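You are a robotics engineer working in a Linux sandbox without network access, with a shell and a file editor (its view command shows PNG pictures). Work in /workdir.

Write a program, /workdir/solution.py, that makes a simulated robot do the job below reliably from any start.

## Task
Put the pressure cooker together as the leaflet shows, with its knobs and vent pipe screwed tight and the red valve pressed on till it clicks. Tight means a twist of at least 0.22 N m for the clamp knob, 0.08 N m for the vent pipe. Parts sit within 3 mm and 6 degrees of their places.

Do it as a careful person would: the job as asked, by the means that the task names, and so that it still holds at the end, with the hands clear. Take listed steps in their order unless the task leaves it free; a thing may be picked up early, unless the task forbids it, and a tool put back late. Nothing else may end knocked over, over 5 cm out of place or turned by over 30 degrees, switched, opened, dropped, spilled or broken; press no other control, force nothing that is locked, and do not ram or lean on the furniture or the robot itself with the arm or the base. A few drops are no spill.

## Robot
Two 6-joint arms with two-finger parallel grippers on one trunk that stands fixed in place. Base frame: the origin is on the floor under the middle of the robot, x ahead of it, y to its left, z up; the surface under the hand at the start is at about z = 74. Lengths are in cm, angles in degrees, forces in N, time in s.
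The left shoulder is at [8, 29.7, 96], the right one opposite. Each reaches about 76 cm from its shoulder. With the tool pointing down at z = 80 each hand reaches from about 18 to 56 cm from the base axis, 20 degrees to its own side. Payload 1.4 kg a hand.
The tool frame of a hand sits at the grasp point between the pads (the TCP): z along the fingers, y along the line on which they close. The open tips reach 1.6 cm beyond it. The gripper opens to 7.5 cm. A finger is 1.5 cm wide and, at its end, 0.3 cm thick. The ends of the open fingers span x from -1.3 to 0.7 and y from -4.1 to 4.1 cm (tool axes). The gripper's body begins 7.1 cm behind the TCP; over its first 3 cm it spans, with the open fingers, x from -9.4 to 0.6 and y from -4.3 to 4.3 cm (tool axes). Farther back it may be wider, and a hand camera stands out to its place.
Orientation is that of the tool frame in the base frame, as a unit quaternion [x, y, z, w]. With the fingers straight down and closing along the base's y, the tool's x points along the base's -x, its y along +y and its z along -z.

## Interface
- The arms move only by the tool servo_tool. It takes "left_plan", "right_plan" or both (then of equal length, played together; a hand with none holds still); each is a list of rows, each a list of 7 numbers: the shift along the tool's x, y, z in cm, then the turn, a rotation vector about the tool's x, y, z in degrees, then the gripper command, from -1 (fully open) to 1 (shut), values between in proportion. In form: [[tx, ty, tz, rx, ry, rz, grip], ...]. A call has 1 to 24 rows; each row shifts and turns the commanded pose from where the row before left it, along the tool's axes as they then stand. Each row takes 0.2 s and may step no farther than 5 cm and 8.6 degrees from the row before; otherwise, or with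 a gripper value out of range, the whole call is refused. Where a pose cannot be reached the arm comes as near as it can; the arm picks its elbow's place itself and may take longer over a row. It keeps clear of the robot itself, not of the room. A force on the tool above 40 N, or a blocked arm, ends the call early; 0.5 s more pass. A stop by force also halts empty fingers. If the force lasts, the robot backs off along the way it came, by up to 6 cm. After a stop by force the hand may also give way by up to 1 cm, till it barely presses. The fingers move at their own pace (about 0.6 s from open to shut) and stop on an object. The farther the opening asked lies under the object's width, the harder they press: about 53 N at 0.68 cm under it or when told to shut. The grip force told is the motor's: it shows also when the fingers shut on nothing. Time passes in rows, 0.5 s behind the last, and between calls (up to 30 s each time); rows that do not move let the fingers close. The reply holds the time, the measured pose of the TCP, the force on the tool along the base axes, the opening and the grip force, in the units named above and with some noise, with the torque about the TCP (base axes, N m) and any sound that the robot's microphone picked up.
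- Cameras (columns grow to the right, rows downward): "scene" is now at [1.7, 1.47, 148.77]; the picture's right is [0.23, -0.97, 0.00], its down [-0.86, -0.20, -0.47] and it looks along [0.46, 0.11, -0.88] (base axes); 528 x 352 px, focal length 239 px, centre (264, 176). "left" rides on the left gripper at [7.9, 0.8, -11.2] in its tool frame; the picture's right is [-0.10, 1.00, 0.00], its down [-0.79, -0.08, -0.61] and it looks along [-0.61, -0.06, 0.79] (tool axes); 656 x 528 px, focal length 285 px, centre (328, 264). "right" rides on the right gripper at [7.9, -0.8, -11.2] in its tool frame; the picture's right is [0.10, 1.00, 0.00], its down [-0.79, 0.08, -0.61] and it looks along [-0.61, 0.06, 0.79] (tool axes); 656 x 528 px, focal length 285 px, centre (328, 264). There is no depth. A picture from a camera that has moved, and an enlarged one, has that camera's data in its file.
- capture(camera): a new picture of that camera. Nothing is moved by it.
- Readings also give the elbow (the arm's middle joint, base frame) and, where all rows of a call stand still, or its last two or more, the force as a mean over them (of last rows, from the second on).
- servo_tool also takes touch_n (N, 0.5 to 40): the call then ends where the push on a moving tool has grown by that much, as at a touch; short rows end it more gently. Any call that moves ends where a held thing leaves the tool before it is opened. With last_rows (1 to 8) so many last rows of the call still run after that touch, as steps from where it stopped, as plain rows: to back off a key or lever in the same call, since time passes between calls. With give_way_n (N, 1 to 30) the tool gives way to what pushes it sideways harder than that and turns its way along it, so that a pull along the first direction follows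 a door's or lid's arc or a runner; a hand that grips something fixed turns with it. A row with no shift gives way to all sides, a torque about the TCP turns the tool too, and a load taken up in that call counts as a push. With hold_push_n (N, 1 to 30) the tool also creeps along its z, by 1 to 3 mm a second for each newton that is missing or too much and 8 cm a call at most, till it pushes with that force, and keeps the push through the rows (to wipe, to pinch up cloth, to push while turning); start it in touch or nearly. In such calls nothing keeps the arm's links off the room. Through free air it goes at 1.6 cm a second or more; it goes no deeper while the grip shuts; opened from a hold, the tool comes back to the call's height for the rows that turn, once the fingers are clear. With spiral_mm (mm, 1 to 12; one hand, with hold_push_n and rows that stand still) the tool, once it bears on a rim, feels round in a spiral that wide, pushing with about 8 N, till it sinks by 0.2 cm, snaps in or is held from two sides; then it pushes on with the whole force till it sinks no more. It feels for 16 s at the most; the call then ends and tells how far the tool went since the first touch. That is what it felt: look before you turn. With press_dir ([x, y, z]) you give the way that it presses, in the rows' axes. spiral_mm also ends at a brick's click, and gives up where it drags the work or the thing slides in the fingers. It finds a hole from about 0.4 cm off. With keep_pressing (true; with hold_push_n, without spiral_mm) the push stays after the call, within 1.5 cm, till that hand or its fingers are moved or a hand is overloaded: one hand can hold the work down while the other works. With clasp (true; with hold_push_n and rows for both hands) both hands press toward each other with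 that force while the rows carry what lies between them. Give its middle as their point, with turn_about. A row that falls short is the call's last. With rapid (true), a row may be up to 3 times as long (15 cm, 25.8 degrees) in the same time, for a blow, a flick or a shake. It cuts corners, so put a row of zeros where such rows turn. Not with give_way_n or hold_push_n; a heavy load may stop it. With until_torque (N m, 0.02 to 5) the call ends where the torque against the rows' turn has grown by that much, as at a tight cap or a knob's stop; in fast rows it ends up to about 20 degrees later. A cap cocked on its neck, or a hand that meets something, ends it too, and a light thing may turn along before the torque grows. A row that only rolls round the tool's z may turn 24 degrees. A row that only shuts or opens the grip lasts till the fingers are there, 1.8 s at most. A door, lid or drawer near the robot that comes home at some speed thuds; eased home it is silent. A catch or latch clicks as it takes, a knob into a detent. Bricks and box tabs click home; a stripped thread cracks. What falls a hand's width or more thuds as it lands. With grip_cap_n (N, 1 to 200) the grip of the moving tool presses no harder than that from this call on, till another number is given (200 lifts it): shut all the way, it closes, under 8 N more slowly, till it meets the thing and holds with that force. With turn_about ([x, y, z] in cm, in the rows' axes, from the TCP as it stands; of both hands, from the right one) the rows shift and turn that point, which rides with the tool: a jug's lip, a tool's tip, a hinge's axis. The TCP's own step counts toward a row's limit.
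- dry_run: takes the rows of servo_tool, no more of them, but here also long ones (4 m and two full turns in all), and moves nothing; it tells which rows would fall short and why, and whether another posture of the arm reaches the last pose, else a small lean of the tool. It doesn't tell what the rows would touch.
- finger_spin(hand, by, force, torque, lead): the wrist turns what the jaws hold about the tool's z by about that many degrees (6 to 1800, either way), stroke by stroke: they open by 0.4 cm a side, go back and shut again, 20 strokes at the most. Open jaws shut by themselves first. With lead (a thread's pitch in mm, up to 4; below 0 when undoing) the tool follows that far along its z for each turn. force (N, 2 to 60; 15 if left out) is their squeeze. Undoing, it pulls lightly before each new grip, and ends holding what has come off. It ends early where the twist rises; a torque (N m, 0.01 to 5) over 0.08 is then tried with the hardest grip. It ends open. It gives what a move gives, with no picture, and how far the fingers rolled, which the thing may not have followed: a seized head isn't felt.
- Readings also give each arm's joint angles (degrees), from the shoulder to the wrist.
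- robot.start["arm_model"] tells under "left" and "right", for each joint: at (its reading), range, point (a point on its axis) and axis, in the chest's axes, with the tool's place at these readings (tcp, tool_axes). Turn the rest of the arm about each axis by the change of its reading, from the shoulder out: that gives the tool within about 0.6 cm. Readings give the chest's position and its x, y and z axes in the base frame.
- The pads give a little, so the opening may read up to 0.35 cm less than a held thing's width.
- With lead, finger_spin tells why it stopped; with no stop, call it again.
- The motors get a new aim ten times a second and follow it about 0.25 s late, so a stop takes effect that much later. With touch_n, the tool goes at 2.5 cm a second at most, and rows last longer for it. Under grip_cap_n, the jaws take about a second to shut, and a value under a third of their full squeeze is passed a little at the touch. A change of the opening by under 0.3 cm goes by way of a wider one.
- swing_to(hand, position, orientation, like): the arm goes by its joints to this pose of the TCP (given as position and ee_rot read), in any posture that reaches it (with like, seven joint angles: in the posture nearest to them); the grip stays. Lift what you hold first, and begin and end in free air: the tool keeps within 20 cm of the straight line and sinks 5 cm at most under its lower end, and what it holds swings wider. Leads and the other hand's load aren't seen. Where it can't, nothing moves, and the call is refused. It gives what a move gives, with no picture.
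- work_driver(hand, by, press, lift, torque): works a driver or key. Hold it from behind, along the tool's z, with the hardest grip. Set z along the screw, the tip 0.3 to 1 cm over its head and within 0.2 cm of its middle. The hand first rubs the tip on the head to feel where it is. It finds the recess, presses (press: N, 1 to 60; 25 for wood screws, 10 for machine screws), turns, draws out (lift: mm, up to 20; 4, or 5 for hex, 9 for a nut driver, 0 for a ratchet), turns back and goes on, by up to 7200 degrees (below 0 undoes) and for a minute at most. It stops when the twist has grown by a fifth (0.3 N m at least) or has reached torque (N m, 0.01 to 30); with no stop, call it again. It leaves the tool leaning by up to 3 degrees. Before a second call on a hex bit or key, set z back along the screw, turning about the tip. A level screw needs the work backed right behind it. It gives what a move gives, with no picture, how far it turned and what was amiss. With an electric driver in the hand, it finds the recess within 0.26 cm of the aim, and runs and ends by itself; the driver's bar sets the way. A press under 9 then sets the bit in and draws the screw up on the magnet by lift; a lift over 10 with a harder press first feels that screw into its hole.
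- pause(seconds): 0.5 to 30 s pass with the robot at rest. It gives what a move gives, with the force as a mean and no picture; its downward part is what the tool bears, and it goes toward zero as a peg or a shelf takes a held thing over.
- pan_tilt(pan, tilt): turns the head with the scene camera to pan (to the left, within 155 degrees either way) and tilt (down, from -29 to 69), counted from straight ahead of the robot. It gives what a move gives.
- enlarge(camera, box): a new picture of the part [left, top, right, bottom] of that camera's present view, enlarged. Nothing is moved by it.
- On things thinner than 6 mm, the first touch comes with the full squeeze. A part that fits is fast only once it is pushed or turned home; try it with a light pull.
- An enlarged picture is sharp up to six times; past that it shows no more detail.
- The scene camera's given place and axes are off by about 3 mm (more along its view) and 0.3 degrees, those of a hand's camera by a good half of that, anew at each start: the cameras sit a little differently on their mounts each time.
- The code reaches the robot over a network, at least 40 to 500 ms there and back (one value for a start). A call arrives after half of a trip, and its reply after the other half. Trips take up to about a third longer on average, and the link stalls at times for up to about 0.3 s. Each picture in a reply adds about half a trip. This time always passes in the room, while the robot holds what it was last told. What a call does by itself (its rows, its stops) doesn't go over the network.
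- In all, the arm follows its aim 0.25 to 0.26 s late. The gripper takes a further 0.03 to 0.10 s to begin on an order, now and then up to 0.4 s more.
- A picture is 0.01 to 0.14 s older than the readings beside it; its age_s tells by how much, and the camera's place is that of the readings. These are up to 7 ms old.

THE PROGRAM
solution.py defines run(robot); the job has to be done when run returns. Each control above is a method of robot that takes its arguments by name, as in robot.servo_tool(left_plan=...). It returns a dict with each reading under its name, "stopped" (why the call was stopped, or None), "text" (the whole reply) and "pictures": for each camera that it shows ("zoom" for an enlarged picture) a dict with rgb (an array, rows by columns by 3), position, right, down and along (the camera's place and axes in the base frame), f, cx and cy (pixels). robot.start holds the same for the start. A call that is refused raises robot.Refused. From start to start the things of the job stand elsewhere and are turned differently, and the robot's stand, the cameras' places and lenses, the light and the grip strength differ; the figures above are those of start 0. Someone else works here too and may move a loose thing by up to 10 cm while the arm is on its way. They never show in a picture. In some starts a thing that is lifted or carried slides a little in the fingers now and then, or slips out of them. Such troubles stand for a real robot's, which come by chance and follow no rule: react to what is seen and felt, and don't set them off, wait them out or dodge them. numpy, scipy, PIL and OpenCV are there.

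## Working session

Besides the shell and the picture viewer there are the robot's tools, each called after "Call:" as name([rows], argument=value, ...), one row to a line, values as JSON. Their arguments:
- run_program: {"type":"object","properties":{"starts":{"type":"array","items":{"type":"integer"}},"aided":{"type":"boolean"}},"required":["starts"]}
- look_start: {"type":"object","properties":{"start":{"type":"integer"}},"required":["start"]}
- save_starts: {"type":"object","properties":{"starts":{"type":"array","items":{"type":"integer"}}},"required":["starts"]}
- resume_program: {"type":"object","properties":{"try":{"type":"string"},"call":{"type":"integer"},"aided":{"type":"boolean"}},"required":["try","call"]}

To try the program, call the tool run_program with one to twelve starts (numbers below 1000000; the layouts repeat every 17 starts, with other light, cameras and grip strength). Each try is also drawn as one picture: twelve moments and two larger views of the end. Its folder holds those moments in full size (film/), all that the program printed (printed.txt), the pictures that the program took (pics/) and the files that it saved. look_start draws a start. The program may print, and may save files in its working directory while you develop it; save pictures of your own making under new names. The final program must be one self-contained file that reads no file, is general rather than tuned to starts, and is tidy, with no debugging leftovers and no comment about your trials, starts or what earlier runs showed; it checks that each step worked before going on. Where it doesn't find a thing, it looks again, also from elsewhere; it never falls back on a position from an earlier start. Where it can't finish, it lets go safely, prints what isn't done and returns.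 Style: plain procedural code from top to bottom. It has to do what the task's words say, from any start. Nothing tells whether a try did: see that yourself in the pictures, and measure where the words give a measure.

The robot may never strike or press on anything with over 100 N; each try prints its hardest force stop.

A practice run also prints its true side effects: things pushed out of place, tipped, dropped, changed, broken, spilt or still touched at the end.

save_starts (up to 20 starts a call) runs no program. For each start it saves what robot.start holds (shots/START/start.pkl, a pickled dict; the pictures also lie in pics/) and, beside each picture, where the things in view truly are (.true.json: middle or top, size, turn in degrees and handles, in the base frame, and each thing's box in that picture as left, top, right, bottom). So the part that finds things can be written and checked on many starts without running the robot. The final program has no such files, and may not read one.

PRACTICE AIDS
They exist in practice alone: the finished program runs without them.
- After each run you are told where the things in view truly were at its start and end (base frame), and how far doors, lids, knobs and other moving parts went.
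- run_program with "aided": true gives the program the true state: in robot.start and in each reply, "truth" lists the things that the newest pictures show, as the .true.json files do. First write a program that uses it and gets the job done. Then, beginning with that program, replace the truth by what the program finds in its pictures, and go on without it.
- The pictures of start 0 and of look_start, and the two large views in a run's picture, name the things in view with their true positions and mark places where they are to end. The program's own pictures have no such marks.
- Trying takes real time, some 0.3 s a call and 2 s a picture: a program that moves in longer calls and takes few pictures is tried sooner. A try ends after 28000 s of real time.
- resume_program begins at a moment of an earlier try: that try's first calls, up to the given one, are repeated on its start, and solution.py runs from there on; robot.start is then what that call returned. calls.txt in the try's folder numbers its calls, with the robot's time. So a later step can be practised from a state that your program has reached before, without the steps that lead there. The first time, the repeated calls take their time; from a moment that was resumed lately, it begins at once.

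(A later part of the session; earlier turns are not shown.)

```bash
cd /workdir; cat src/y_dev.py src/z_main.py; cat brief.sh
```

```text
# ---- development aids (not in the final program)
import os, pickle, time, copy
np.set_printoptions(precision=2, suppress=True, linewidth=170)
DEV = SimpleNamespace(calls=0, looks=0, t0=time.time(), verbose=False, keep=False)

def dev_count(job): DEV.calls += 1
def dev_note(job, *words): print(f"[{DEV.calls} {job.now['time_s']:.0f}s]", *words)
def dev_call(job, arm, rows):
    DEV.calls += 1
    extra = [l for l in job.now['text'].split('\n') if not l.startswith(('left_', 'right_', 'time_s', 'chest', 'head pan', 'left joints', 'right joints'))]
    extra = [e for e in extra if not e.startswith('stops so far')]
    if job.now['stopped'] or extra or DEV.verbose or norm(reading(job, arm, 'wrist_force')) > 7:
        dev_note(job, 'call', len(rows), hand_pose(job, arm)[:3, 3], 'F', reading(job, arm, 'wrist_force'), 'T', reading(job, arm, 'wrist_torque'), 'gap', gap_of(job, arm), (job.now['stopped'] or '')[:75], [e[10:24] + e[60:150] if 'reach' in e else e[:90] for e in extra if not e.startswith('stopped')] or '')
def dev_overlay(v, things, s=1):
    im = cv2.resize((255 * (v.rgb / 255.) ** .7).astype(np.uint8), None, fx=s, fy=s, interpolation=cv2.INTER_CUBIC)
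    edge = cv2.resize(cv2.morphologyEx(v.hidden, cv2.MORPH_GRADIENT, np.ones((2, 2), np.uint8)), im.shape[1::-1], interpolation=cv2.INTER_NEAREST); im[edge > 0] = (90, 120, 255)
    for t in things:
        for u in project(v, visible_edges(v, t, things)[0]) * s:
            cv2.circle(im, (int((u[0] - .5) * 16), int((u[1] - .5) * 16)), 12, (0, 255, 0) if t.score > LEAST_SCORE else (255, 0, 255), -1, cv2.LINE_AA, 4)
    return im
def dev_save(name, ims):
    os.makedirs('looks', exist_ok=True)
    cv2.imwrite(f'looks/{DEV.calls:04d}_{name}.jpg', np.hstack(ims)[..., ::-1], [cv2.IMWRITE_JPEG_QUALITY, 85])
def dev_truth(job):
    out = {}
    for o in job.now.get('truth') or []:
        out.setdefault({'pot': 'pot', 'basket': 'basket', 'ring': 'ring', 'lid': 'lid', 'weight': 'weight', 'knob': 'knob', 'pipe': 'vent', 'valve': 'valve', 'board': 'board'}.get(o['name'].split()[-1], 'x'), []).append(o)
    return out
def dev_look(job, arm, views, things, before, everything, found):
    tries, poses = DEV.fit
    now = [m.pose for m in views + things]
    for m, p in zip(views + things, poses): m.pose = p
    moved = {id(t): t.pose[:3, 3] - b[:3, 3] for t, b in zip(everything, before[len(views):])}
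    T = views[0].pose @ inv(arm.camera); B = before[0] @ inv(arm.camera)
    dev_note(job, 'look', 'OK' if found else 'FAIL', tries, 'hand', T[:3, 3] - B[:3, 3], rotvec(T @ inv(B)), ' '.join(f"{t.kind}:{t.score:.2f}/{t.seen}" + (f"({norm(moved[id(t)]):.2f})" if norm(moved[id(t)]) > .1 else '') for t in things if t.seen), 'pot', *[(round(float(t.pose[0, 3]), 2), round(float(t.pose[1, 3]), 2), round(heading(t.pose[:3, 0]), 1)) for t in things if t.kind == 'pot'])
    ims = [dev_overlay(v, things, 1)[::-1, ::-1] if v.size[1] > 400 else dev_overlay(v, things, 1.5) for v in views]
    dev_save(arm.side, [np.pad(i, ((0, max(0, 528 - len(i))), (0, 0), (0, 0)))[:528] for i in ims])
    if DEV.keep:
        pickle.dump(([(cv2.imencode('.jpg', v.rgb, [cv2.IMWRITE_JPEG_QUALITY, 97])[1], v.pose, v.f, v.centre, cv2.imencode('.png', v.hidden)[1], v.fine) for v in views], [(t.kind, t.pose, t in things, t is arm.held) for t in everything], job.now.get('truth'), T), open(f'looks/{DEV.calls:04d}.pkl', 'wb'))
    for m, p in zip(views + things, now): m.pose = p
def dev_report(job, kinds):
    tr = dev_truth(job)
    for t in job.things.values():
        if t.kind in kinds and t.kind in tr:
            c = apply(t.pose, [0, 0, t.shape.skin[:, 2].max() / 2]); o = min(tr[t.kind], key=lambda o: norm(c - o['centre']))
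            dev_note(job, '  TRUTH', t.kind, o['centre'], 'yaw', o['yaw'], 'tilt', o['tilt'], '| mine', c, round(heading(t.pose[:3, 0]) - 90, 1), round(lean_of(t.pose), 1))
class DevP(pickle.Pickler):
    def reducer_override(self, o):
        if isinstance(o, Thing): return (SimpleNamespace, (), dict(vars(o), shape=None))
        return NotImplemented
def dev_checkpoint(job, name):
    dev_note(job, '=== CHECKPOINT', name)
    state = {k: v for k, v in vars(job).items() if k not in ('robot', 'now')}
    with open(f'cp_{name}.pkl', 'wb') as f: DevP(f).dump((DEV.calls, state))
class DevRobot:
    def __init__(s, robot): s.robot, s.start, s.Refused = robot, robot.start, robot.Refused; DEV.spent = {}
    def __getattr__(s, name):
        def call(**k):
            t = time.time(); out = getattr(s.robot, name)(**k)
            n, total = DEV.spent.get(name, (0, 0)); DEV.spent[name] = (n + 1, round(total + time.time() - t, 1))
            return out
        return call
def dev_resume(robot):
    if robot.start['time_s'] < 0.5: return None
    DEV.calls, state = pickle.load(open(open('/workdir/resume.txt').read().strip(), 'rb'))
    job = SimpleNamespace(robot=robot, now=robot.start, **state)
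    new = {}
    for n, t in job.things.items():
        new[id(t)] = T = Thing(t.kind, t.pose); vars(T).update({k: v for k, v in vars(t).items() if k != 'shape'}); T._old = t; job.things[n] = T
    for t in job.things.values(): t.on = new.get(id(t.on)); del t._old
    job.doubted = []
    for a in job.arms.values(): a.held = new.get(id(a.held))
    return job
def dev_scene(job):
    job.now = {**job.now, **job.robot.capture(camera="scene")}; dev_count(job)
    job.things = dev_things(job)
    job.scene = make_view(job.now['pictures']['scene'])
    T = list(job.things.values())
    views = [scene_view(job, around(t)) for t in T if t.kind in ('pot', 'ring', 'lid')] + [job.scene]
    fit_edges(views, T, [freedom(views, [.5] * 3, [.4] * 3)], (10, 7, 5, 3.5, 2.5, 1.8, 1.3))
    dev_save('scene', [dev_overlay(v, T) for v in views])
def dev_things(job):
    things = {}
    for kind, L in dev_truth(job).items():
        for k, o in enumerate(L):
            if kind == 'x': continue
            z = BOARD_Z if kind == 'board' else o['foot_top_z'][0]
            things[kind + (str(k) if kind == 'knob' else '')] = Thing(kind, level_pose([*o['centre'][:2], z], (o['yaw'] + 90) * (kind in ('pot', 'lid', 'board'))))
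    if 'board' not in things: things['board'] = Thing('board', shifted(things['pot'].pose, [-2, -2, 0]))
    return things
def dev_screw(job, name):
    t = job.things[name]; pot = job.things['pot']; tr = dev_truth(job)
    o = min(tr.get(t.kind, [None]), key=lambda o: o and norm(t.pose[:3, 3] - o['centre'])); p = tr.get('pot', [None])[0]
    dev_note(job, f'stroke {name} {t.wound:.0f} off', np.array(off_seat(job, name)), 'pot', pot.pose[:2, 3], round(heading(pot.pose[:3, 0]), 1), *(['TRUE', o['foot_top_z'][0], 'tilt', o['tilt'], 'rel yaw', wrap(o['yaw'] - p['yaw'])] if o and p else []))
def dev_survey(job, views):
    T = [t for t in job.things.values() if t.found]
    dev_note(job, 'SURVEY', ' '.join(f"{n}:" + (f"{t.pose[0, 3]:.1f},{t.pose[1, 3]:.1f},{t.pose[2, 3]:.1f}" + (f"/{lean_of(t.pose):.0f}" if lean_of(t.pose) > 3 else '') + (f"y{heading(t.pose[:3, 0]):.0f}" if t.kind in ('pot', 'lid') else '') if t.found else 'MISSING') for n, t in job.things.items() if t.on is None))
    dev_save('survey', [dev_overlay(v, T) for v in views[::-1]])
    if getattr(DEV, 'cands', None): dev_save('cands', [np.pad(c, ((0, 220 - len(c)), (0, 0), (0, 0))) for c in DEV.cands]); DEV.cands = []
def dev_final(job):
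    job.now = {**job.now, **job.robot.capture(camera='scene')}
    print('FINAL', [(o['name'].split()[-1], o['centre'], o['yaw'], o['tilt']) for o in job.now.get('truth') or [] if o['centre'][0] < 75 and abs(o['centre'][1]) < 65], 'real', round(time.time() - DEV.t0), 'cpu', round(time.process_time()), getattr(DEV, 'spent', ''))
def dev_found(job, view, place, trials, merits):
    dev_note(job, 'cand', place[:2], ' | '.join(f"{t.kind} {m:.0f} {t.score:.2f}/{t.seen} tilt {lean_of(t.pose):.0f} margin {t.rival:.0f}" for t, m in zip(trials, merits)))
    t = trials[np.argmax(merits)]; c = np.clip(project(view, place), 60, view.size - 60).astype(int)
    DEV.cands = getattr(DEV, 'cands', []) + [dev_overlay(view, [t], 2)[2 * c[1] - 110:2 * c[1] + 110, 2 * c[0] - 110:2 * c[0] + 110]]


def run(robot):
    robot = DevRobot(robot)  # DEV
    job = SimpleNamespace(robot=robot, now=robot.start, things={}, heard=[], shifts=[], doubted=[], tried=[])
    job.todo = [title for title, *_ in STEPS]
    if robot.start["time_s"] > 0.5: job = dev_resume(robot)  # DEV
    try:
        if not job.things:  # DEV
            job.arms = {side: make_arm(robot.start, side) for side in ("left", "right")}  # DEV
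            get_bearings(job)  # DEV
        #F job.arms = {side: make_arm(robot.start, side) for side in ("left", "right")}
        #F get_bearings(job)
        for title, step, *names in STEPS:
            if title not in job.todo: continue  # DEV
            carry_out(job, step, names)
            job.todo.remove(title)
            dev_note(job, "DONE", title)  # DEV
            if "lid" in names:
                del job.things["basket"], job.things["ring"]
        print("The cooker is assembled.")
    except (Unfinished, Upset, robot.Refused) as trouble:
        print(f"Stopped: {trouble}. Not done: {', '.join(job.todo)}.")
    try:
        free_hands(job)
        for arm in job.arms.values():
            park(job, arm)
    except (Upset, robot.Refused) as trouble:
        print(f"The hands could not be taken clear: {trouble}.")
    dev_final(job)  # DEV
#!/bin/bash
# brief.sh RUNDIR [extra grep -v pattern]
grep -v "look OK\|\] travel.*lack 0\.[0-2]\|line_up\|CHECKPOINT\|TRUTH pot\|\] hold\|\] pot \[\|cand \|SURVEY\|FINAL\|picked${2:+\|$2}" runs/$1/printed.txt | cut -c1-${W:-170}
```

```bash
cd /workdir && cat src/f_hand.py src/g_screw.py
```

```text
# ---------------------------------------------------------------- gripping

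SPINS = np.arange(-180, 180, 7.5)
LEANS = np.arange(0, 46, 5.0)
TRIED_SPAN = np.array([3, 3, 3, 0.5, 0.5, 0.5])   # grips this near (cm, radians) to a failed one count less


def use_grip(thing, grip):
    thing.width, thing.grip_height, thing.grip_depth = grip


def grip_on(thing, spin, lean):
    """The tool's pose in a thing's own frame, with a pad on either side of where it is held."""
    T = tool_pose((0, 0, 0), spin, lean)
    point = thing.grip_height * UP - (RING_RADIUS * T[:3, 1] if thing.kind == "ring" else 0)
    return shifted(T, point - T[:3, :3] @ [PAD[0], 0, thing.grip_depth])


def opening_for(thing, spare=0.7):
    return min(FULL_GAP, thing.width + 2 * spare)


def floor_room(job, T, gap):
    """How far the fingers are from the board and the table."""
    balls = hand_balls(gap)
    fingers = apply(T, balls[balls[:, 3] == 0, :3])
    return min(distance_to(job.things["board"], fingers).min(), fingers[:, 2].min() - TABLE_Z)


def ease_of(job, arm, T, gap, ignore, rise=4.0):
    """How well a tool pose and the way down to it suit the arm, up to 1; below 0 they do not."""
    slack = joints_for(arm, T)[1]
    if slack > 0:
        read = corrected(arm, T, -1)
        slack = min(joints_for(arm, shifted(read, z * UP))[1] for z in (0, rise)) - 0.6
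    if slack <= 0:
        return slack - 1
    balls = hand_balls(gap)
    balls = np.c_[apply(T, balls[:, :3]), balls[:, 3]]
    bulk, fingers = balls[balls[:, 3] > 0], balls[balls[:, 3] == 0]
    beside = room_for(job, np.vstack([fingers + [0, 0, z, 0] for z in (0, 1.2, 2.5)]),
                      [*ignore, job.things["board"]], table=False)
    margins = np.array([0.4 * slack, room_for(job, bulk, ignore) - 0.6, beside - 0.3,
                        4 * floor_room(job, T, gap) - 0.4])
    return margins.min() if margins.min() < 0 else np.minimum(margins, 1).prod()


def hidden_share(job, thing, where, eye):
    """How much of a small thing at `where` the other things hide from the eye."""
    if thing.kind not in SMALL_KINDS:
        return 0.0
    middle = apply(where, thing.shape.middle)
    across = unit(np.cross(eye - middle, UP))
    points = np.array([middle + z * UP + s * across for z in (-0.6, 0.4) for s in (-0.7, 0, 0.7)])
    hidden = np.zeros(len(points), bool)
    for other in job.things.values():
        if other is not thing and norm(other.pose[:3, 3] - middle) < other.shape.size + 8:
            back = inv(other.pose)
            hidden |= covered(other.shape, apply(back, points), apply(back, eye))
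    return hidden.mean()


def ease_table(job, arm, thing, where, spare=0.7, leans=LEANS, rise=4.0):
    """The ease of each grip (spin by lean) on a thing that lies at `where`; 0 where it won't do."""
    table = np.zeros((len(SPINS), len(leans)))
    for i, j in np.ndindex(table.shape):
        T = where @ grip_on(thing, SPINS[i], leans[j])
        if T[2, 2] < -0.6 and abs(T[2, 1]) < 0.15:
            table[i, j] = max(0, ease_of(job, arm, T, opening_for(thing, spare), [thing], rise))
        if table[i, j] > 0:
            aside = abs(wrap(spin_of(T) - heading(where[:3, 3] - arm.foot)))
            table[i, j] *= 1 - 0.002 * aside - 0.006 * abs(180 - lean_of(T) - 15) - abs(T[2, 1])
            table[i, j] *= 1 - 0.8 * hidden_share(job, thing, where, apply(T, arm.camera[:3, 3]))
            table[i, j] *= 0.6 ** sum(side == arm.side and norm(twist_between(T, tried) / TRIED_SPAN) < 1
                                      for side, tried in job.tried)
    return table


def spin_of(T):
    return wrap(heading(T[:3, 1]) - 90)


def holds(job, arm, thing):
    return abs(gap_of(job, arm) - thing.width + 0.1) < 0.4


def rise(job, arm, height):
    here = hand_pose(job, arm)
    return move(job, arm, [raised(arm, here, here[2, 3] + height)], 1.5)


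def let_go(job, arm, spare=0.5):
    """Opens the fingers a little and lifts them clear."""
    arm.held = None
    set_gap(job, arm, min(FULL_GAP, gap_of(job, arm) + 2 * spare))
    rise(job, arm, 4)
    learn_droop(job, arm)


def close_up_of(thing, extra=1.0):
    return around(thing, extra) if thing.kind in SMALL_KINDS else None


def look_before_picking(job, arm, thing):
    """Sees the thing, and makes sure that the loose things round it have not been moved."""
    near = [t for t in job.things.values() if t is not thing and t.found and t.on is None and t.kind != "board"
            and norm(t.pose[:3, 3] - thing.pose[:3, 3]) < 10 + t.shape.size + thing.shape.size]
    for other in near:
        other.doubt = 0.25
    thing.doubt = 0.6
    if not look(job, arm, [thing], close_up_of(thing), also=near):
        raise Upset(f"the {thing.kind} is not where it was")
    for other in near:
        if other.seen > 20 and other.score < 0.45 and other not in job.doubted:
            job.doubted.append(other)
            raise Upset(f"the {other.kind} is not where it was")


def pick(job, arm, thing, grip):
    """Takes a thing with the given grip and lifts it clear."""
    gap = opening_for(thing)

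    def target(height=0.0):
        T = thing.pose @ grip
        return shifted(T, (height + np.clip(0.4 - floor_room(job, T, gap), 0, 0.4)) * UP)

    job.tried.append((arm.side, thing.pose @ grip))
    set_gap(job, arm, gap)
    travel(job, arm, raised(arm, target(), target(5)[2, 3]))
    look_before_picking(job, arm, thing)
    if ease_of(job, arm, target(), gap, [thing]) < -0.25:
        raise Upset(f"there is no room for that grip on the {thing.kind}")
    for height in (2.5 + (thing.kind == "vent"), 0):
        if settle(job, arm, target(height), 0.12 + 0.03 * height, touch_n=12):
            raise Upset(f"the fingers met something by the {thing.kind}")
        thing.doubt = 0.3
        if not look(job, arm, [thing], close_up_of(thing) if height else None):
            raise Upset(f"the {thing.kind} is not where it was")
    if norm((hand_pose(job, arm) - target())[:3, 3]) > 0.2:
        settle(job, arm, target(), 0.15, touch_n=12)
    if norm((hand_pose(job, arm) - target())[:3, 3]) > 0.6:
        raise Upset(f"the hand does not get to the {thing.kind}")
    dev_report(job, [thing.kind])  # DEV
    arm.taken_at = hand_pose(job, arm)
    set_gap(job, arm, 0)
    arm.held, arm.hold = thing, inv(arm.taken_at) @ thing.pose
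    thing.on, thing.lifted = None, True
    arm.hold[1, 3] = inv(grip)[1, 3]
    if thing.kind == "ring":
        arm.hold = inv(shifted(grip, (inv(arm.hold) - grip)[2, 3] * UP))
    rise(job, arm, 3)
    learn_droop(job, arm)
    dev_note(job, "picked", thing.kind, "gap", gap_of(job, arm))  # DEV
    check_hold(job, arm)
    job.tried.pop()


def check_hold(job, arm):
    """Makes sure that the thing is still in the fingers, and sees how it lies there."""
    thing = arm.held
    for doubt in (0.2, 0.7):
        thing.doubt = doubt
        if holds(job, arm, thing) and look(job, arm, [thing], close_up_of(thing)):
            dev_note(job, "hold", inv(arm.hold)[:3, 3], "lean", round(180 - lean_of(inv(arm.hold)), 1))  # DEV
            return
    raise Upset(f"the {thing.kind} has slipped")


def set_down(job, arm, T):
    """Lowers the held thing with the hand over T till it meets the board, and lets go."""
    thing = arm.held

    def drop(where):
        return (BOARD_Z - apply(where, thing.shape.skin)[:, 2].min()) * UP

    travel(job, arm, shifted(T, drop(T @ arm.hold) + 2.5 * UP))
    thing.doubt = 0.3
    look(job, arm, [], close_up_of(thing))
    settle(job, arm, shifted(T, drop(T @ arm.hold) + 1.2 * UP), 0.2, touch_n=8)
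    move(job, arm, [shifted(T, drop(T @ arm.hold) - 0.25 * UP)], 0.4, touch_n=6)
    let_go(job, arm, 0.7)
    tipping = unit(np.cross(thing.pose[:3, 2], UP)) * wrap(lean_of(thing.pose), 90)
    resting = turned(thing.pose, tipping, middle_of(thing))
    thing.pose = shifted(resting, drop(resting))


def free_hands(job):
    """Puts back whatever a hand still holds, lets go, and takes the hands up out of the way."""
    for arm in job.arms.values():
        thing = arm.held
        if thing and gap_of(job, arm) > 0.3:
            rise(job, arm, 2)
            travel(job, arm, shifted(arm.taken_at, 2.5 * UP))
            move(job, arm, [arm.taken_at], 0.4, touch_n=6)
        elif thing:
            thing.found = False
        if thing or hand_pose(job, arm)[2, 3] < 96:
            let_go(job, arm, 0.5 * (arm.grip > 0.99))


# ---------------------------------------------------------------- moving things aside

def arms_for(job, *places):
    """The arms that may reach all these places, the nearest first."""
    spans = {side: max(norm((place - arm.foot)[:2]) for place in places) for side, arm in job.arms.items()}
    return [job.arms[side] for side in sorted(spans, key=spans.get) if spans[side] < 72]


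def free_spots(job, arm, thing, count=3):
    """Places on the board, clear of the other things and of the pot's way, the handiest first."""
    board, pot = job.things["board"].pose[:3, 3], job.things["pot"]
    grid = level_grid(board[:2] - BOARD_HALF, board[:2] + BOARD_HALF, BOARD_Z)[::5, ::5]
    points = grid.reshape(-1, 3) + UP
    others = [t for t in job.things.values() if t is not thing and t.kind != "board"]
    room = np.min([distance_to(t, points) - 2 * (t.kind in SMALL_KINDS) for t in others], axis=0)
    for T in pot_way(job, job.pot_goal):
        room = np.minimum(room, distance_to(Thing("pot", T), points + (HANDLE_Z - 1) * UP) - 5)
    room = np.minimum(room, np.linalg.norm(points - pot.pose[:3, 3], axis=1) - 12)
    spans = [np.linalg.norm((points - a.foot)[:, :2], axis=1) for a in (arm, job.arms["left"])]
    worth = 30 + np.minimum(room, 5) - sum(0.3 * np.maximum(np.abs(span - 36) - 8, 0) for span in spans)
    worth *= (room > 1) & (spans[0] < 58) & over_board(job, points, 3.5)
    return [spot for height, spot in peaks(worth.reshape(grid.shape[:2]), grid, count, 5) if height > 0]


def plan_standing_up(job, arm, thing):
    """The best way for an arm to move a small part to a free spot and as near upright as it can.

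    Gives its worth, the grip, and the tool's pose at the spot; or None.
    """
    tilted = lean_of(thing.pose) > 20
    own_leans = np.arange(-180, 180, 5.0) if tilted else LEANS
    leans = np.arange(-45, 46, 5.0) if tilted else LEANS
    here = ease_table(job, arm, thing, thing.pose, leans=own_leans)
    askew = np.abs(wrap(own_leans[:, None] - leans))
    best = None
    for spot in free_spots(job, arm, thing) if here.any() else []:
        there = ease_table(job, arm, thing, pose(spot), leans=leans)
        ease = np.outer(here.max(0), there.max(0))
        worth = np.where(ease > 0, ease ** 0.25 - 0.02 * np.maximum(askew - 10 * tilted, 0) * (5 - 4 * tilted), -99)
        i, j = np.unravel_index(worth.argmax(), worth.shape)
        if ease[i, j] > 0 and (best is None or worth[i, j] > best[0] + 0.1):
            best = (worth[i, j], grip_on(thing, SPINS[here[:, i].argmax()], own_leans[i]),
                    pose(spot) @ grip_on(thing, SPINS[there[:, j].argmax()], leans[j]))
        if best and best[0] > 0.6:
            break
    return best


def plan_shifting(job, arm, thing):
    """The same for a large thing, which is to come nearer and, if it is the lid, in line with the pot."""
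    here = ease_table(job, arm, thing, thing.pose)
    start, yaw = thing.pose[:3, 3], heading(thing.pose[:3, 0])
    error = wrap(heading(job.things["pot"].pose[:3, 0]) - yaw) * (thing.kind == "lid")
    shifts = level_grid((-12, -12), (12.1, 12.1), BOARD_Z - start[2])[::15, ::15].reshape(-1, 3)
    spots = [spot for spot in start + shifts if over_board(job, spot, 8)] if here.any() else []
    options = sorted((abs(wrap(error - turn)) + 3 * max(norm((spot - arm.foot)[:2]) - 44, 0), turn, *spot)
                     for spot in spots for turn in SPINS if abs(turn) <= 120)
    tables = {}
    for cost, turn, *spot in options:
        where = level_pose(spot, yaw + turn)
        if min(thing_room(job, thing, shifted(where, z * UP), [job.things["board"]]) for z in (0, 1.5)) < 1.15:
            continue
        if tuple(spot) not in tables:
            tables[tuple(spot)] = ease_table(job, arm, thing, level_pose(spot, yaw))
        ease = here * np.roll(tables[tuple(spot)], -round(turn / 7.5), axis=0)
        i, j = np.unravel_index(ease.argmax(), ease.shape)
        if ease[i, j] > min(0.1, 0.3 * here.max()):
            grip = grip_on(thing, SPINS[i], LEANS[j])
            return -cost, grip, where @ grip
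        if len(tables) > 5:
            break
    return None


def set_aside(job, thing):
    """Moves a thing to where it is easier to take up, and stands it up; tells whether it could."""
    small = thing.kind in SMALL_KINDS
    if small:
        use_grip(thing, MIDDLE_GRIPS[thing.kind])
    plans = [((plan_standing_up if small else plan_shifting)(job, arm, thing), arm)
             for arm in arms_for(job, thing.pose[:3, 3])]
    plans = sorted((plan for plan in plans if plan[0]), key=lambda plan: -plan[0][0])
    if plans:
        (worth, grip, T), arm = plans[0]
        dev_note(job, "set_aside", thing.kind, arm.side, round(worth, 2), "from tilt", round(lean_of(thing.pose)), "to", (T @ inv(grip))[:3, 3], "tilt", round(lean_of(T @ inv(grip))), "yaw", round(heading((T @ inv(grip))[:3, 0])), "tool", rotvec(thing.pose @ grip @ inv(tool_pose((0, 0, 0), 0, 0))), rotvec(T @ inv(tool_pose((0, 0, 0), 0, 0))))  # DEV
        pick(job, arm, thing, grip)
        set_down(job, arm, T)
    return bool(plans)


# ---------------------------------------------------------------- screwing

# The twist (N m) at which a fast stroke ends, and the reading, which includes the wrist's own
# friction, at which a part is tight.
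SNUG_TWIST = dict(knob=0.25, vent=0.12)
TIGHT_TWIST = dict(knob=0.35, vent=0.26)


def off_seat(job, name):
    """How far a part is beside its seat's axis, how high over the seat, and how much it leans."""
    base, seat, _, _ = SEATS[name]
    relative = inv(job.things[base].pose @ seat) @ job.things[name].pose
    return norm(relative[:2, 3]), relative[2, 3], lean_of(relative)


def best_stroke(job, arm, thing):
    """The longest clockwise stroke that the arm has room for: its worth, lean, first and last spin."""
    table = ease_table(job, arm, thing, pose(thing.pose[:3, 3]), 0.5, rise=2.0)
    strokes = [(-999, 0, 0, 0)]
    for j, lean in enumerate(LEANS):
        free = np.flatnonzero(table[:, j] > 0.02)
        for run in np.split(free, np.flatnonzero(np.diff(free) > 1) + 1):
            if len(run) > 2:
                middle, half = SPINS[run].mean(), min(np.ptp(SPINS[run]), 180) / 2
                strokes.append((2 * half - 2 * lean, lean, middle + half, middle - half))
    return max(strokes)


def look_on_stud(job, arm, thing):
    pot = job.things["pot"]
    for doubt, close_up in ((0.25, None), (0.8, around(thing, 1.5))):
        thing.doubt, pot.doubt = 0.5 * doubt, doubt
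        if look(job, arm, [thing, pot], close_up):
            return
    if thing in job.doubted:
        thing.on = None
    job.doubted.append(thing)
    raise Upset(f"the {thing.kind} is not to be seen in its place")


def come_over(job, thing):
    """Brings the open fingers of the handier arm down round a mounted part; gives arm and stroke."""
    worth, lean, first, last, side = max((*best_stroke(job, arm, thing), arm.side) for arm in job.arms.values())
    if first == last:
        raise Unfinished(f"neither hand can get at the {thing.kind}")
    arm, grip = job.arms[side], grip_on(thing, (first + last) / 2, lean)
    dev_note(job, "come_over", thing.kind, side, lean, first, last)  # DEV
    for other in job.arms.values():
        if other is not arm:
            park(job, other)
    set_gap(job, arm, opening_for(thing, 0.5))
    travel(job, arm, raised(arm, pose(thing.pose[:3, 3]) @ grip, thing.pose[2, 3] + thing.grip_height + 4.5))
    for height in (3, 0):
        look_on_stud(job, arm, thing)
        if settle(job, arm, pose(thing.pose[:3, 3] + height * UP) @ grip, 0.15, touch_n=10):
            raise Upset(f"the fingers met something by the {thing.kind}")
    return arm, lean, first, last


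def take_hold(job, arm, thing, spin, lean):
    """Swings the open fingers round a mounted part to a spin, looks, and shuts them on it."""
    was = spin_of(hand_pose(job, arm))
    spins = np.linspace(was, spin, int(abs(spin - was) / 8) + 2)
    move(job, arm, [pose(thing.pose[:3, 3]) @ grip_on(thing, s, lean) for s in spins])
    look_on_stud(job, arm, thing)
    learn_droop(job, arm)
    settle(job, arm, pose(thing.pose[:3, 3]) @ grip_on(thing, spin, lean), within=0.2)
    set_gap(job, arm, 0)
    if not holds(job, arm, thing):
        raise Upset(f"the fingers missed the {thing.kind}")


def turn(job, arm, about, angle, shift, **options):
    """Turns the hand about an upright axis, shifting it on the way."""
    start = hand_pose(job, arm)
    parts = np.linspace(0, 1, int(abs(angle) / 8) + 2)[1:]
    return move(job, arm, [shifted(turned(start, t * angle * UP, about), t * shift) for t in parts], **options)


def creep_tight(job, arm, thing, most):
    """Turns on by small steps, feeling the twist after each; tells whether the part came tight."""
    start, axis, wanted = hand_pose(job, arm), thing.pose[:3, 3], TIGHT_TWIST[thing.kind]
    angle, twist, hard_steps = 0, 0.0, 0
    while angle < most and hard_steps < 2:
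        angle += 6 if angle and twist < wanted - 0.15 else 3
        move(job, arm, [turned(start, -angle * UP, axis)], dwell=3)
        twist = reading(job, arm, "wrist_torque")[2]
        dev_note(job, "creep", angle, twist)  # DEV
        hard_steps += int(twist >= wanted) + int(twist >= wanted + 0.07)
    return hard_steps > 1


def screw(job, name, grip, turns, tighten=False, snug=False):
    """Turns a part clockwise stroke by stroke till it has been wound by `turns` or comes snug.

    With `tighten` it goes on from there; tells whether the part came tight, or else snug.
    """
    thing = job.things[name]
    use_grip(thing, grip)
    arm, lean, first, last = come_over(job, thing)
    home, done = thing.pose[:3, 3].copy(), False
    while not done and thing.wound < 360 * turns:
        take_hold(job, arm, thing, first, lean)
        dev_screw(job, name)  # DEV
        start = spin_of(hand_pose(job, arm))
        if snug and off_seat(job, name)[1] < 0.35:
            done, snug = creep_tight(job, arm, thing, min(first - last, 75)), False
        else:
            back = (home - thing.pose[:3, 3]) * [1, 1, 0]
            snug = bool(turn(job, arm, thing.pose[:3, 3], last - first, back - 0.1 * UP,
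                             until_torque=SNUG_TWIST[thing.kind] if grip is PIPE_GRIP else SNUG_TWIST["knob"]))
            done = snug and not tighten
            if not snug:
                put(job, job.things["pot"], shifted(job.things["pot"].pose, back))
        thing.wound += start - spin_of(hand_pose(job, arm))
        set_gap(job, arm, opening_for(thing, 0.5))
    rise(job, arm, 4.5)
    learn_droop(job, arm)
    return done
```

```bash
cd /workdir && cat src/h_steps.py
```

```text
# ---------------------------------------------------------------- bringing the pot within reach

def pot_way(job, goal):
    """Poses that the pot goes through on its way to the goal."""
    pot = job.things["pot"]
    way = goal - pot.pose[:3, 3]
    return [shifted(pot.pose, t * way) for t in np.linspace(0, 1, int(norm(way) / 2) + 2)]


def in_the_way(job, goal):
    """The loose things that the pot would come too near to; small ones need room for the hand."""
    pot, blocking = job.things["pot"], []
    for thing in job.things.values():
        if thing.found and thing.on is None and thing.kind not in ("board", "pot"):
            skin, margin = apply(thing.pose, thing.shape.skin), 2.5
            if thing.kind in SMALL_KINDS:
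                skin[:, 2], margin = BOARD_Z + HANDLE_Z, 4
            rooms = [distance_to(Thing("pot", T), skin).min() for T in pot_way(job, goal)]
            if min(rooms) < min(margin, rooms[0] - 0.2) and norm(thing.pose[:2, 3] - pot.pose[:2, 3]) > 8:
                blocking.append(thing)
    return blocking


def strain_at(job, place):
    """By how much the hands would have to stretch to work on a pot at that place."""
    left, right = job.arms["left"].foot, job.arms["right"].foot
    farthest = max(norm((place + offset - left)[:2]) for offset in ([0, -STUD_Y, 0], [PIN_X + 1, 0, 0]))
    return max(farthest - 54, 0) + max(norm((place - right)[:2]) - 56, 0)


def choose_pot_goal(job):
    """Where on the board both hands can work on the pot, with the least to clear out of its way."""
    start, middle = job.things["pot"].pose[:3, 3], job.things["board"].pose[:2, 3]
    half = BOARD_HALF - [8.6, 13]
    places = level_grid(middle - half, middle + half, start[2])[::5, ::5].reshape(-1, 3)
    best = (strain_at(job, start) - 1.5, start)
    for cost, place in sorted(((strain_at(job, p) + 0.05 * norm(p - start), p) for p in places), key=lambda c: c[0]):
        if cost < best[0]:
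            cost += sum(0.8 if t.kind in SMALL_KINDS else 99 for t in in_the_way(job, place))
            best = min(best, (cost, place), key=lambda c: c[0])
    return best[1]


def push_from_inside(job, way, depth):
    """Hooks the shut fingers inside the pot's rim and pushes what they meet along `way`.

    Gives the arm, and how far the fingers got beyond the first touch.
    """
    pot, forward = job.things["pot"], unit(way)
    arm = min(job.arms.values(), key=lambda a: max(norm(pot.pose[:3, 3] + s - a.foot) for s in (0, way)))
    set_gap(job, arm, 0)
    for height in (depth + 2.1, depth + 0.1):
        inside = pot.pose[:3, 3] + 4 * forward + (RING_SEAT + 1.6 - depth) * UP
        hooks = [tool_pose(inside, heading(inside + way / 2 - arm.foot), lean) for lean in LEANS[2:]]
        hook = next((T for T in hooks if min(joints_for(arm, shifted(T, s + 4.5 * UP))[1]
                                             for s in (0, way + 4 * forward)) > 1), hooks[-1])
        travel(job, arm, shifted(hook, height * UP))
        pot.doubt = 0.4
        if not look(job, arm, [pot]):
            raise Upset("the pot is not where it was")
    free = next((d for d in np.arange(0, 6, 0.05) if hand_room(job, shifted(hook, d * forward), 0) < 0.05), 3.5)
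    if settle(job, arm, hook, 0.3, touch_n=10):
        raise Upset("the fingers met the pot")
    end = shifted(hook, way + free * forward)
    if not move(job, arm, [end], 0.8):
        move(job, arm, [shifted(end, (end - hand_pose(job, arm))[:3, 3] * [1, 1, 0])], 0.8)
    gone = (hand_pose(job, arm)[:3, 3] - end[:3, 3] + way) * [1, 1, 0]
    back = shifted(hand_pose(job, arm), -2 * forward)
    move(job, arm, [back, shifted(back, 5 * UP)], 1.5)
    return arm, gone


def draw_pot(job):
    """Slides the pot over the board to its goal."""
    pot = job.things["pot"]
    arm, gone = push_from_inside(job, (job.pot_goal - pot.pose[:3, 3]) * [1, 1, 0], 2.4)
    put(job, pot, shifted(pot.pose, gone))
    pot.doubt = 0.8
    look(job, arm, [pot], overhead=around(pot))
    dev_report(job, ["pot"])  # DEV


def pot_within_reach(job):
    """Takes the next step towards having the pot where the hands can work; tells if it is there."""
    pot = job.things["pot"]
    job.pot_goal = choose_pot_goal(job)
    dev_note(job, "pot", pot.pose[:3, 3], "goal", job.pot_goal)  # DEV
    if norm(job.pot_goal - pot.pose[:3, 3]) < 1:
        return True
    blocking = in_the_way(job, job.pot_goal)
    if not blocking:
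        draw_pot(job)
    elif not any(set_aside(job, thing) for thing in blocking):
        raise Unfinished(f"the {blocking[0].kind} is in the pot's way")
    return False


# ---------------------------------------------------------------- putting parts on

def upright_at(seat, like):
    """The seat's pose, spun about its axis to come as near as it can to the pose `like`."""
    return shifted(turned(like, turn_onto(like[:3, 2], seat[:3, 2])), seat[:3, 3] - like[:3, 3])


def over_seat(job, name, height):
    """The pose for the held part at a height over its seat."""
    base, seat, _, _ = SEATS[name]
    goal = shifted(job.things[base].pose @ seat, height * UP)
    return goal if name == "lid" else upright_at(goal, job.things[name].pose)


def plan_carry(job, name):
    """The best way to take a part straight to its seat: ease, arm, grip and the part's pose there."""
    thing, (base, seat, clear, _) = job.things[name], SEATS[name]
    seat = shifted(job.things[base].pose @ seat, (name == "ring") * UP)
    leans = LEANS[1:6] if name == "valve" else LEANS
    plans = [(0, None, None, None)]
    for arm in arms_for(job, thing.pose[:3, 3], seat[:3, 3]):
        here = ease_table(job, arm, thing, thing.pose, leans=leans)
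        there = ease_table(job, arm, thing, seat, 0.5, leans, clear + 1.1)
        if name == "lid":
            i, j = np.unravel_index((here * there).argmax(), here.shape)
            k = i
        else:
            j = (here.max(0) * there.max(0)).argmax()
            i, k = here[:, j].argmax(), there[:, j].argmax()
        plans.append((here[i, j] * there[k, j], arm, grip_on(thing, SPINS[i], leans[j]),
                      job.things[base].pose @ SEATS[name][1] @ level_pose((0, 0, 0), SPINS[k] - SPINS[i])))
        dev_note(job, "plan", name, arm.side, round(here[i, j], 2), round(there[k, j], 2), "lean", leans[j], "yaw", round(spin_of(thing.pose @ plans[-1][2])), "to", round(spin_of(plans[-1][3] @ plans[-1][2])), "best there", round(there.max(), 2))  # DEV
        if plans[-1][0] > 0.3:
            break
    return max(plans, key=lambda plan: plan[0])


def look_at_work(job, arm, name):
    """Sees the held part and what it goes on, from the hand and from above.

    The ring hides so much of the rim that the pot is better known from earlier looks.
    """
    thing, pot, base = job.things[name], job.things["pot"], job.things[SEATS[name][0]]
    overhead = np.vstack([around(pot, 0), around(thing, 0)])
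    for doubt in (0.15, 0.7):
        base.doubt, thing.doubt = 0.06, doubt
        pot.doubt = 0.001 if name == "ring" and doubt < 0.5 else doubt
        if holds(job, arm, thing) and look(job, arm, [thing, pot], close_up_of(thing, 1.5), overhead,
                                           also=[base] * (base is not pot)):
            return
    raise Upset(f"the {name} or the pot is not where it should be")


def line_up(job, arm, name, height, within):
    """Holds the part at a height over its seat, by sight."""
    for attempt in range(6):
        goal = over_seat(job, name, height)
        miss = twist_between(goal, arm.held.pose)
        dev_note(job, "line_up", name, height, "miss", miss[:3], np.degrees(miss[3:]))  # DEV
        if attempt and norm(miss[:2]) < within + 0.01 * attempt and abs(miss[2]) < 0.3 and norm(miss[3:]) < 0.02:
            return
        settle(job, arm, goal @ inv(arm.hold), within, touch_n=8)
        look_at_work(job, arm, name)


def lower(job, arm, name, height):
    """Lowers the held part to a height over its seat, or till it bears on something."""
    stop = move(job, arm, [over_seat(job, name, height) @ inv(arm.hold)], 0.4, touch_n=8)
    lack = off_seat(job, name)[1] - height
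    if stop and lack > 0.45:
        move(job, arm, [shifted(hand_pose(job, arm), -lack * UP)], 0.4, touch_n=8)
    dev_note(job, "lowered", name, np.array(off_seat(job, name)), reading(job, arm, "wrist_force"))  # DEV


def slip_over(job, arm, name):
    """Gets the held part over its stud, pin or rim and lowers it to where it rests."""
    _, _, clear, rest = SEATS[name]
    for _ in range(4):
        line_up(job, arm, name, clear + 0.6, 0.22 if name == "basket" else 0.1)
        if name == "basket":
            line_up(job, arm, name, 0.8, 0.09)
        lower(job, arm, name, {"ring": 0.2, "valve": 0.4}.get(name, rest - 0.1))
        if off_seat(job, name)[1] < max(clear - 0.3, 0.6):
            return
        rise(job, arm, 1.2)
        look_at_work(job, arm, name)
    raise Upset(f"the {name} does not go on")


def has_clicked(job):
    return any(sound in line for line in job.heard for sound in ("snap", "click"))


def press_home(job, arm):
    """Presses the gripped valve straight down till it clicks, or bears more than that should take."""
    start = hand_pose(job, arm)
    for depth in np.arange(0.3, 3.5, 0.3):
        if has_clicked(job) or reading(job, arm, "wrist_force")[2] > 26:
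            break
        move(job, arm, [shifted(start, -depth * UP)], 0.3)
        dev_note(job, "press", round(depth, 1), reading(job, arm, "wrist_force"))  # DEV
    move(job, arm, [hand_pose(job, arm)])


def is_on(job, name):
    """Whether the part, as last seen, sits on its seat, or on the thread that leads down to it."""
    beside, height, lean = off_seat(job, name)
    _, _, clear, rest = SEATS[name]
    if rest:
        return beside < 0.35 and -0.3 < height < clear - 0.3 and lean < 12
    if name == "valve":
        return beside < 0.5 and height < 0.8 and lean < 20
    if name == "ring":
        return beside < 0.21 and height < 0.15 + 0.05 * job.shifts.count(name) and lean < 1.5
    yaw = wrap(heading(job.things["lid"].pose[:3, 0]) - heading(job.things["pot"].pose[:3, 0])) * (name == "lid")
    return beside < 0.24 and abs(height) < 0.28 and abs(yaw) < 3 and lean < (5 if name == "weight" else 1.5)


def see_mounted(job, arm, name):
    """Looks at a part that has just been let go, and takes note of whether it is on."""
    thing, pot = job.things[name], job.things["pot"]
    thing.on, thing.doubt, pot.doubt = None, 0.3, 0.2
    seen = look(job, arm, [thing, pot], close_up_of(thing, 1.5), around(pot))
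    dev_note(job, "mounted", name, seen, np.array(off_seat(job, name)), is_on(job, name)); dev_report(job, [thing.kind, "pot"])  # DEV
    if seen and is_on(job, name):
        thing.on = job.things[SEATS[name][0]]
    return thing.on is not None


def put_on(job, name):
    """Takes the next step towards having a part on its seat; tells whether it is there."""
    thing, (base, _, clear, rest) = job.things[name], SEATS[name]
    if thing.on is None and thing.kind in SMALL_KINDS and is_on(job, name):
        thing.on = job.things[base]
    if thing.on:
        return True
    use_grip(thing, GRIPS[thing.kind])
    if thing.kind in SMALL_KINDS and lean_of(thing.pose) > 3:
        thing.pose = thing.pose @ level_pose((0, 0, 0), heading(thing.pose[2, :2]))
    ease, arm, grip, seated = plan_carry(job, name)
    if ease < 0.04 / (1 + 9 * job.shifts.count(name) * (lean_of(thing.pose) < 20)):
        job.shifts.append(name)
        neighbours = [t for t in job.things.values() if t.kind in SMALL_KINDS and t.on is None
                      and norm(t.pose[:3, 3] - thing.pose[:3, 3]) < thing.shape.size + 6]
        if any(set_aside(job, t) for t in dict.fromkeys([thing, *neighbours])):
            return False
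        if ease <= 0:
            raise Unfinished(f"neither hand can take up the {name}")
        use_grip(thing, GRIPS[thing.kind])
    pick(job, arm, thing, grip)
    thing.wound, job.heard = 0.0, []
    travel(job, arm, shifted(seated, (clear + 1.6) * UP) @ inv(arm.hold))
    look_at_work(job, arm, name)
    slip_over(job, arm, name)
    if name == "valve":
        press_home(job, arm)
    let_go(job, arm)
    thing.pose = over_seat(job, name, rest)
    return see_mounted(job, arm, name)


# ---------------------------------------------------------------- the steps of the leaflet

def put_in_pot(job, name):
    return pot_within_reach(job) and put_on(job, name)


def lay_ring(job, name):
    """Lays the ring in; where it has come to lie on the lip, nudges it off that into its groove."""
    ring, pot = job.things[name], job.things["pot"]
    beside, height, _ = off_seat(job, name)
    if ring.on or beside > 2 or abs(height) > 1.5:
        return put_in_pot(job, name)
    job.shifts.append(name)
    downhill = (pot.pose - ring.pose)[:3, 3] + RING_RADIUS * ring.pose[:3, 2]
    arm, _ = push_from_inside(job, unit(downhill * [1, 1, 0]) * (beside + 0.4), 0.5)
    ring.pose = over_seat(job, name, 0)
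    return see_mounted(job, arm, name)


def tighten_knobs(job, *knobs):
    """Runs one knob most of the way down first, so that the other does not tilt the lid."""
    if not all(put_on(job, name) for name in knobs):
        return False
    if job.things["left knob"].wound < 360 * 4:
        screw(job, "left knob", GRIPS["knob"], 4.3)
    for name, snug in (("right knob", False), ("left knob", False), ("right knob", True)):
        if not screw(job, name, GRIPS["knob"], 12, tighten=True, snug=snug):
            raise Unfinished(f"the {name} does not come tight")
    for name in knobs:
        job.things[name].pose = over_seat(job, name, 0)
    return True


def tighten_vent(job, name):
    """Runs the vent down by its thin pipe, where the fingers have room, and tightens it by its body."""
    if not put_on(job, name):
        return False
    if job.things[name].wound < 360 * 3:
        screw(job, name, PIPE_GRIP, 4.2)
    if not screw(job, name, GRIPS["vent"], 7, tighten=True, snug=True):
        raise Unfinished(f"the {name} does not come tight")
    job.things[name].pose = over_seat(job, name, 0)
    return True


def fit_valve(job, name):
    """Puts the valve on; grips and presses it again if it has not clicked or sits askew."""
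    if not put_on(job, name):
        return False
    valve = job.things[name]
    for attempt in range(5):
        _, height, lean = off_seat(job, name)
        if lean < 4.5 and (height < 0.42 if has_clicked(job) else attempt and height < 0.25):
            return True
        use_grip(valve, GRIPS["valve"])
        arm, tool_lean, first, last = come_over(job, valve)
        take_hold(job, arm, valve, (first, last)[attempt % 2], tool_lean)
        job.heard = job.heard if height < 0.42 else []
        press_home(job, arm)
        let_go(job, arm)
        if not see_mounted(job, arm, name):
            return False
    raise Unfinished("the valve does not sit straight")


def carry_out(job, step, names, rounds=14):
    """Repeats a step with the named parts, each time after a fresh survey, till it has worked."""
    job.doubted, trouble = [], "it would not work"
    for _ in range(rounds):
        try:
            free_hands(job)
            survey(job, [job.things[name] for name in ("pot", *names)])
            for name in ("pot", *names):
                if not job.things[name].found:
                    raise Unfinished(f"the {name} is nowhere to be seen")
            dev_checkpoint(job, DEV.calls)  # DEV
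            if step(job, *names):
                return
        except (Upset, job.robot.Refused) as upset:
            trouble = str(upset)
            print(f"Trying again: {trouble}.")
            for arm in job.arms.values():
                arm.spread = arm.spread + np.diag((0.3 * ERROR_SPREAD) ** 2)
    raise Unfinished(trouble)


STEPS = [
    ("basket put in", put_in_pot, "basket"),
    ("ring laid in", lay_ring, "ring"),
    ("lid put on", put_in_pot, "lid"),
    ("left knob put on", put_on, "left knob"),
    ("right knob put on", put_on, "right knob"),
    ("knobs tightened", tighten_knobs, "left knob", "right knob"),
    ("vent pipe put on", put_on, "vent pipe"),
    ("vent pipe tightened", tighten_vent, "vent pipe"),
    ("valve pressed on", fit_valve, "valve"),
    ("weight put on", put_on, "weight"),
]
```

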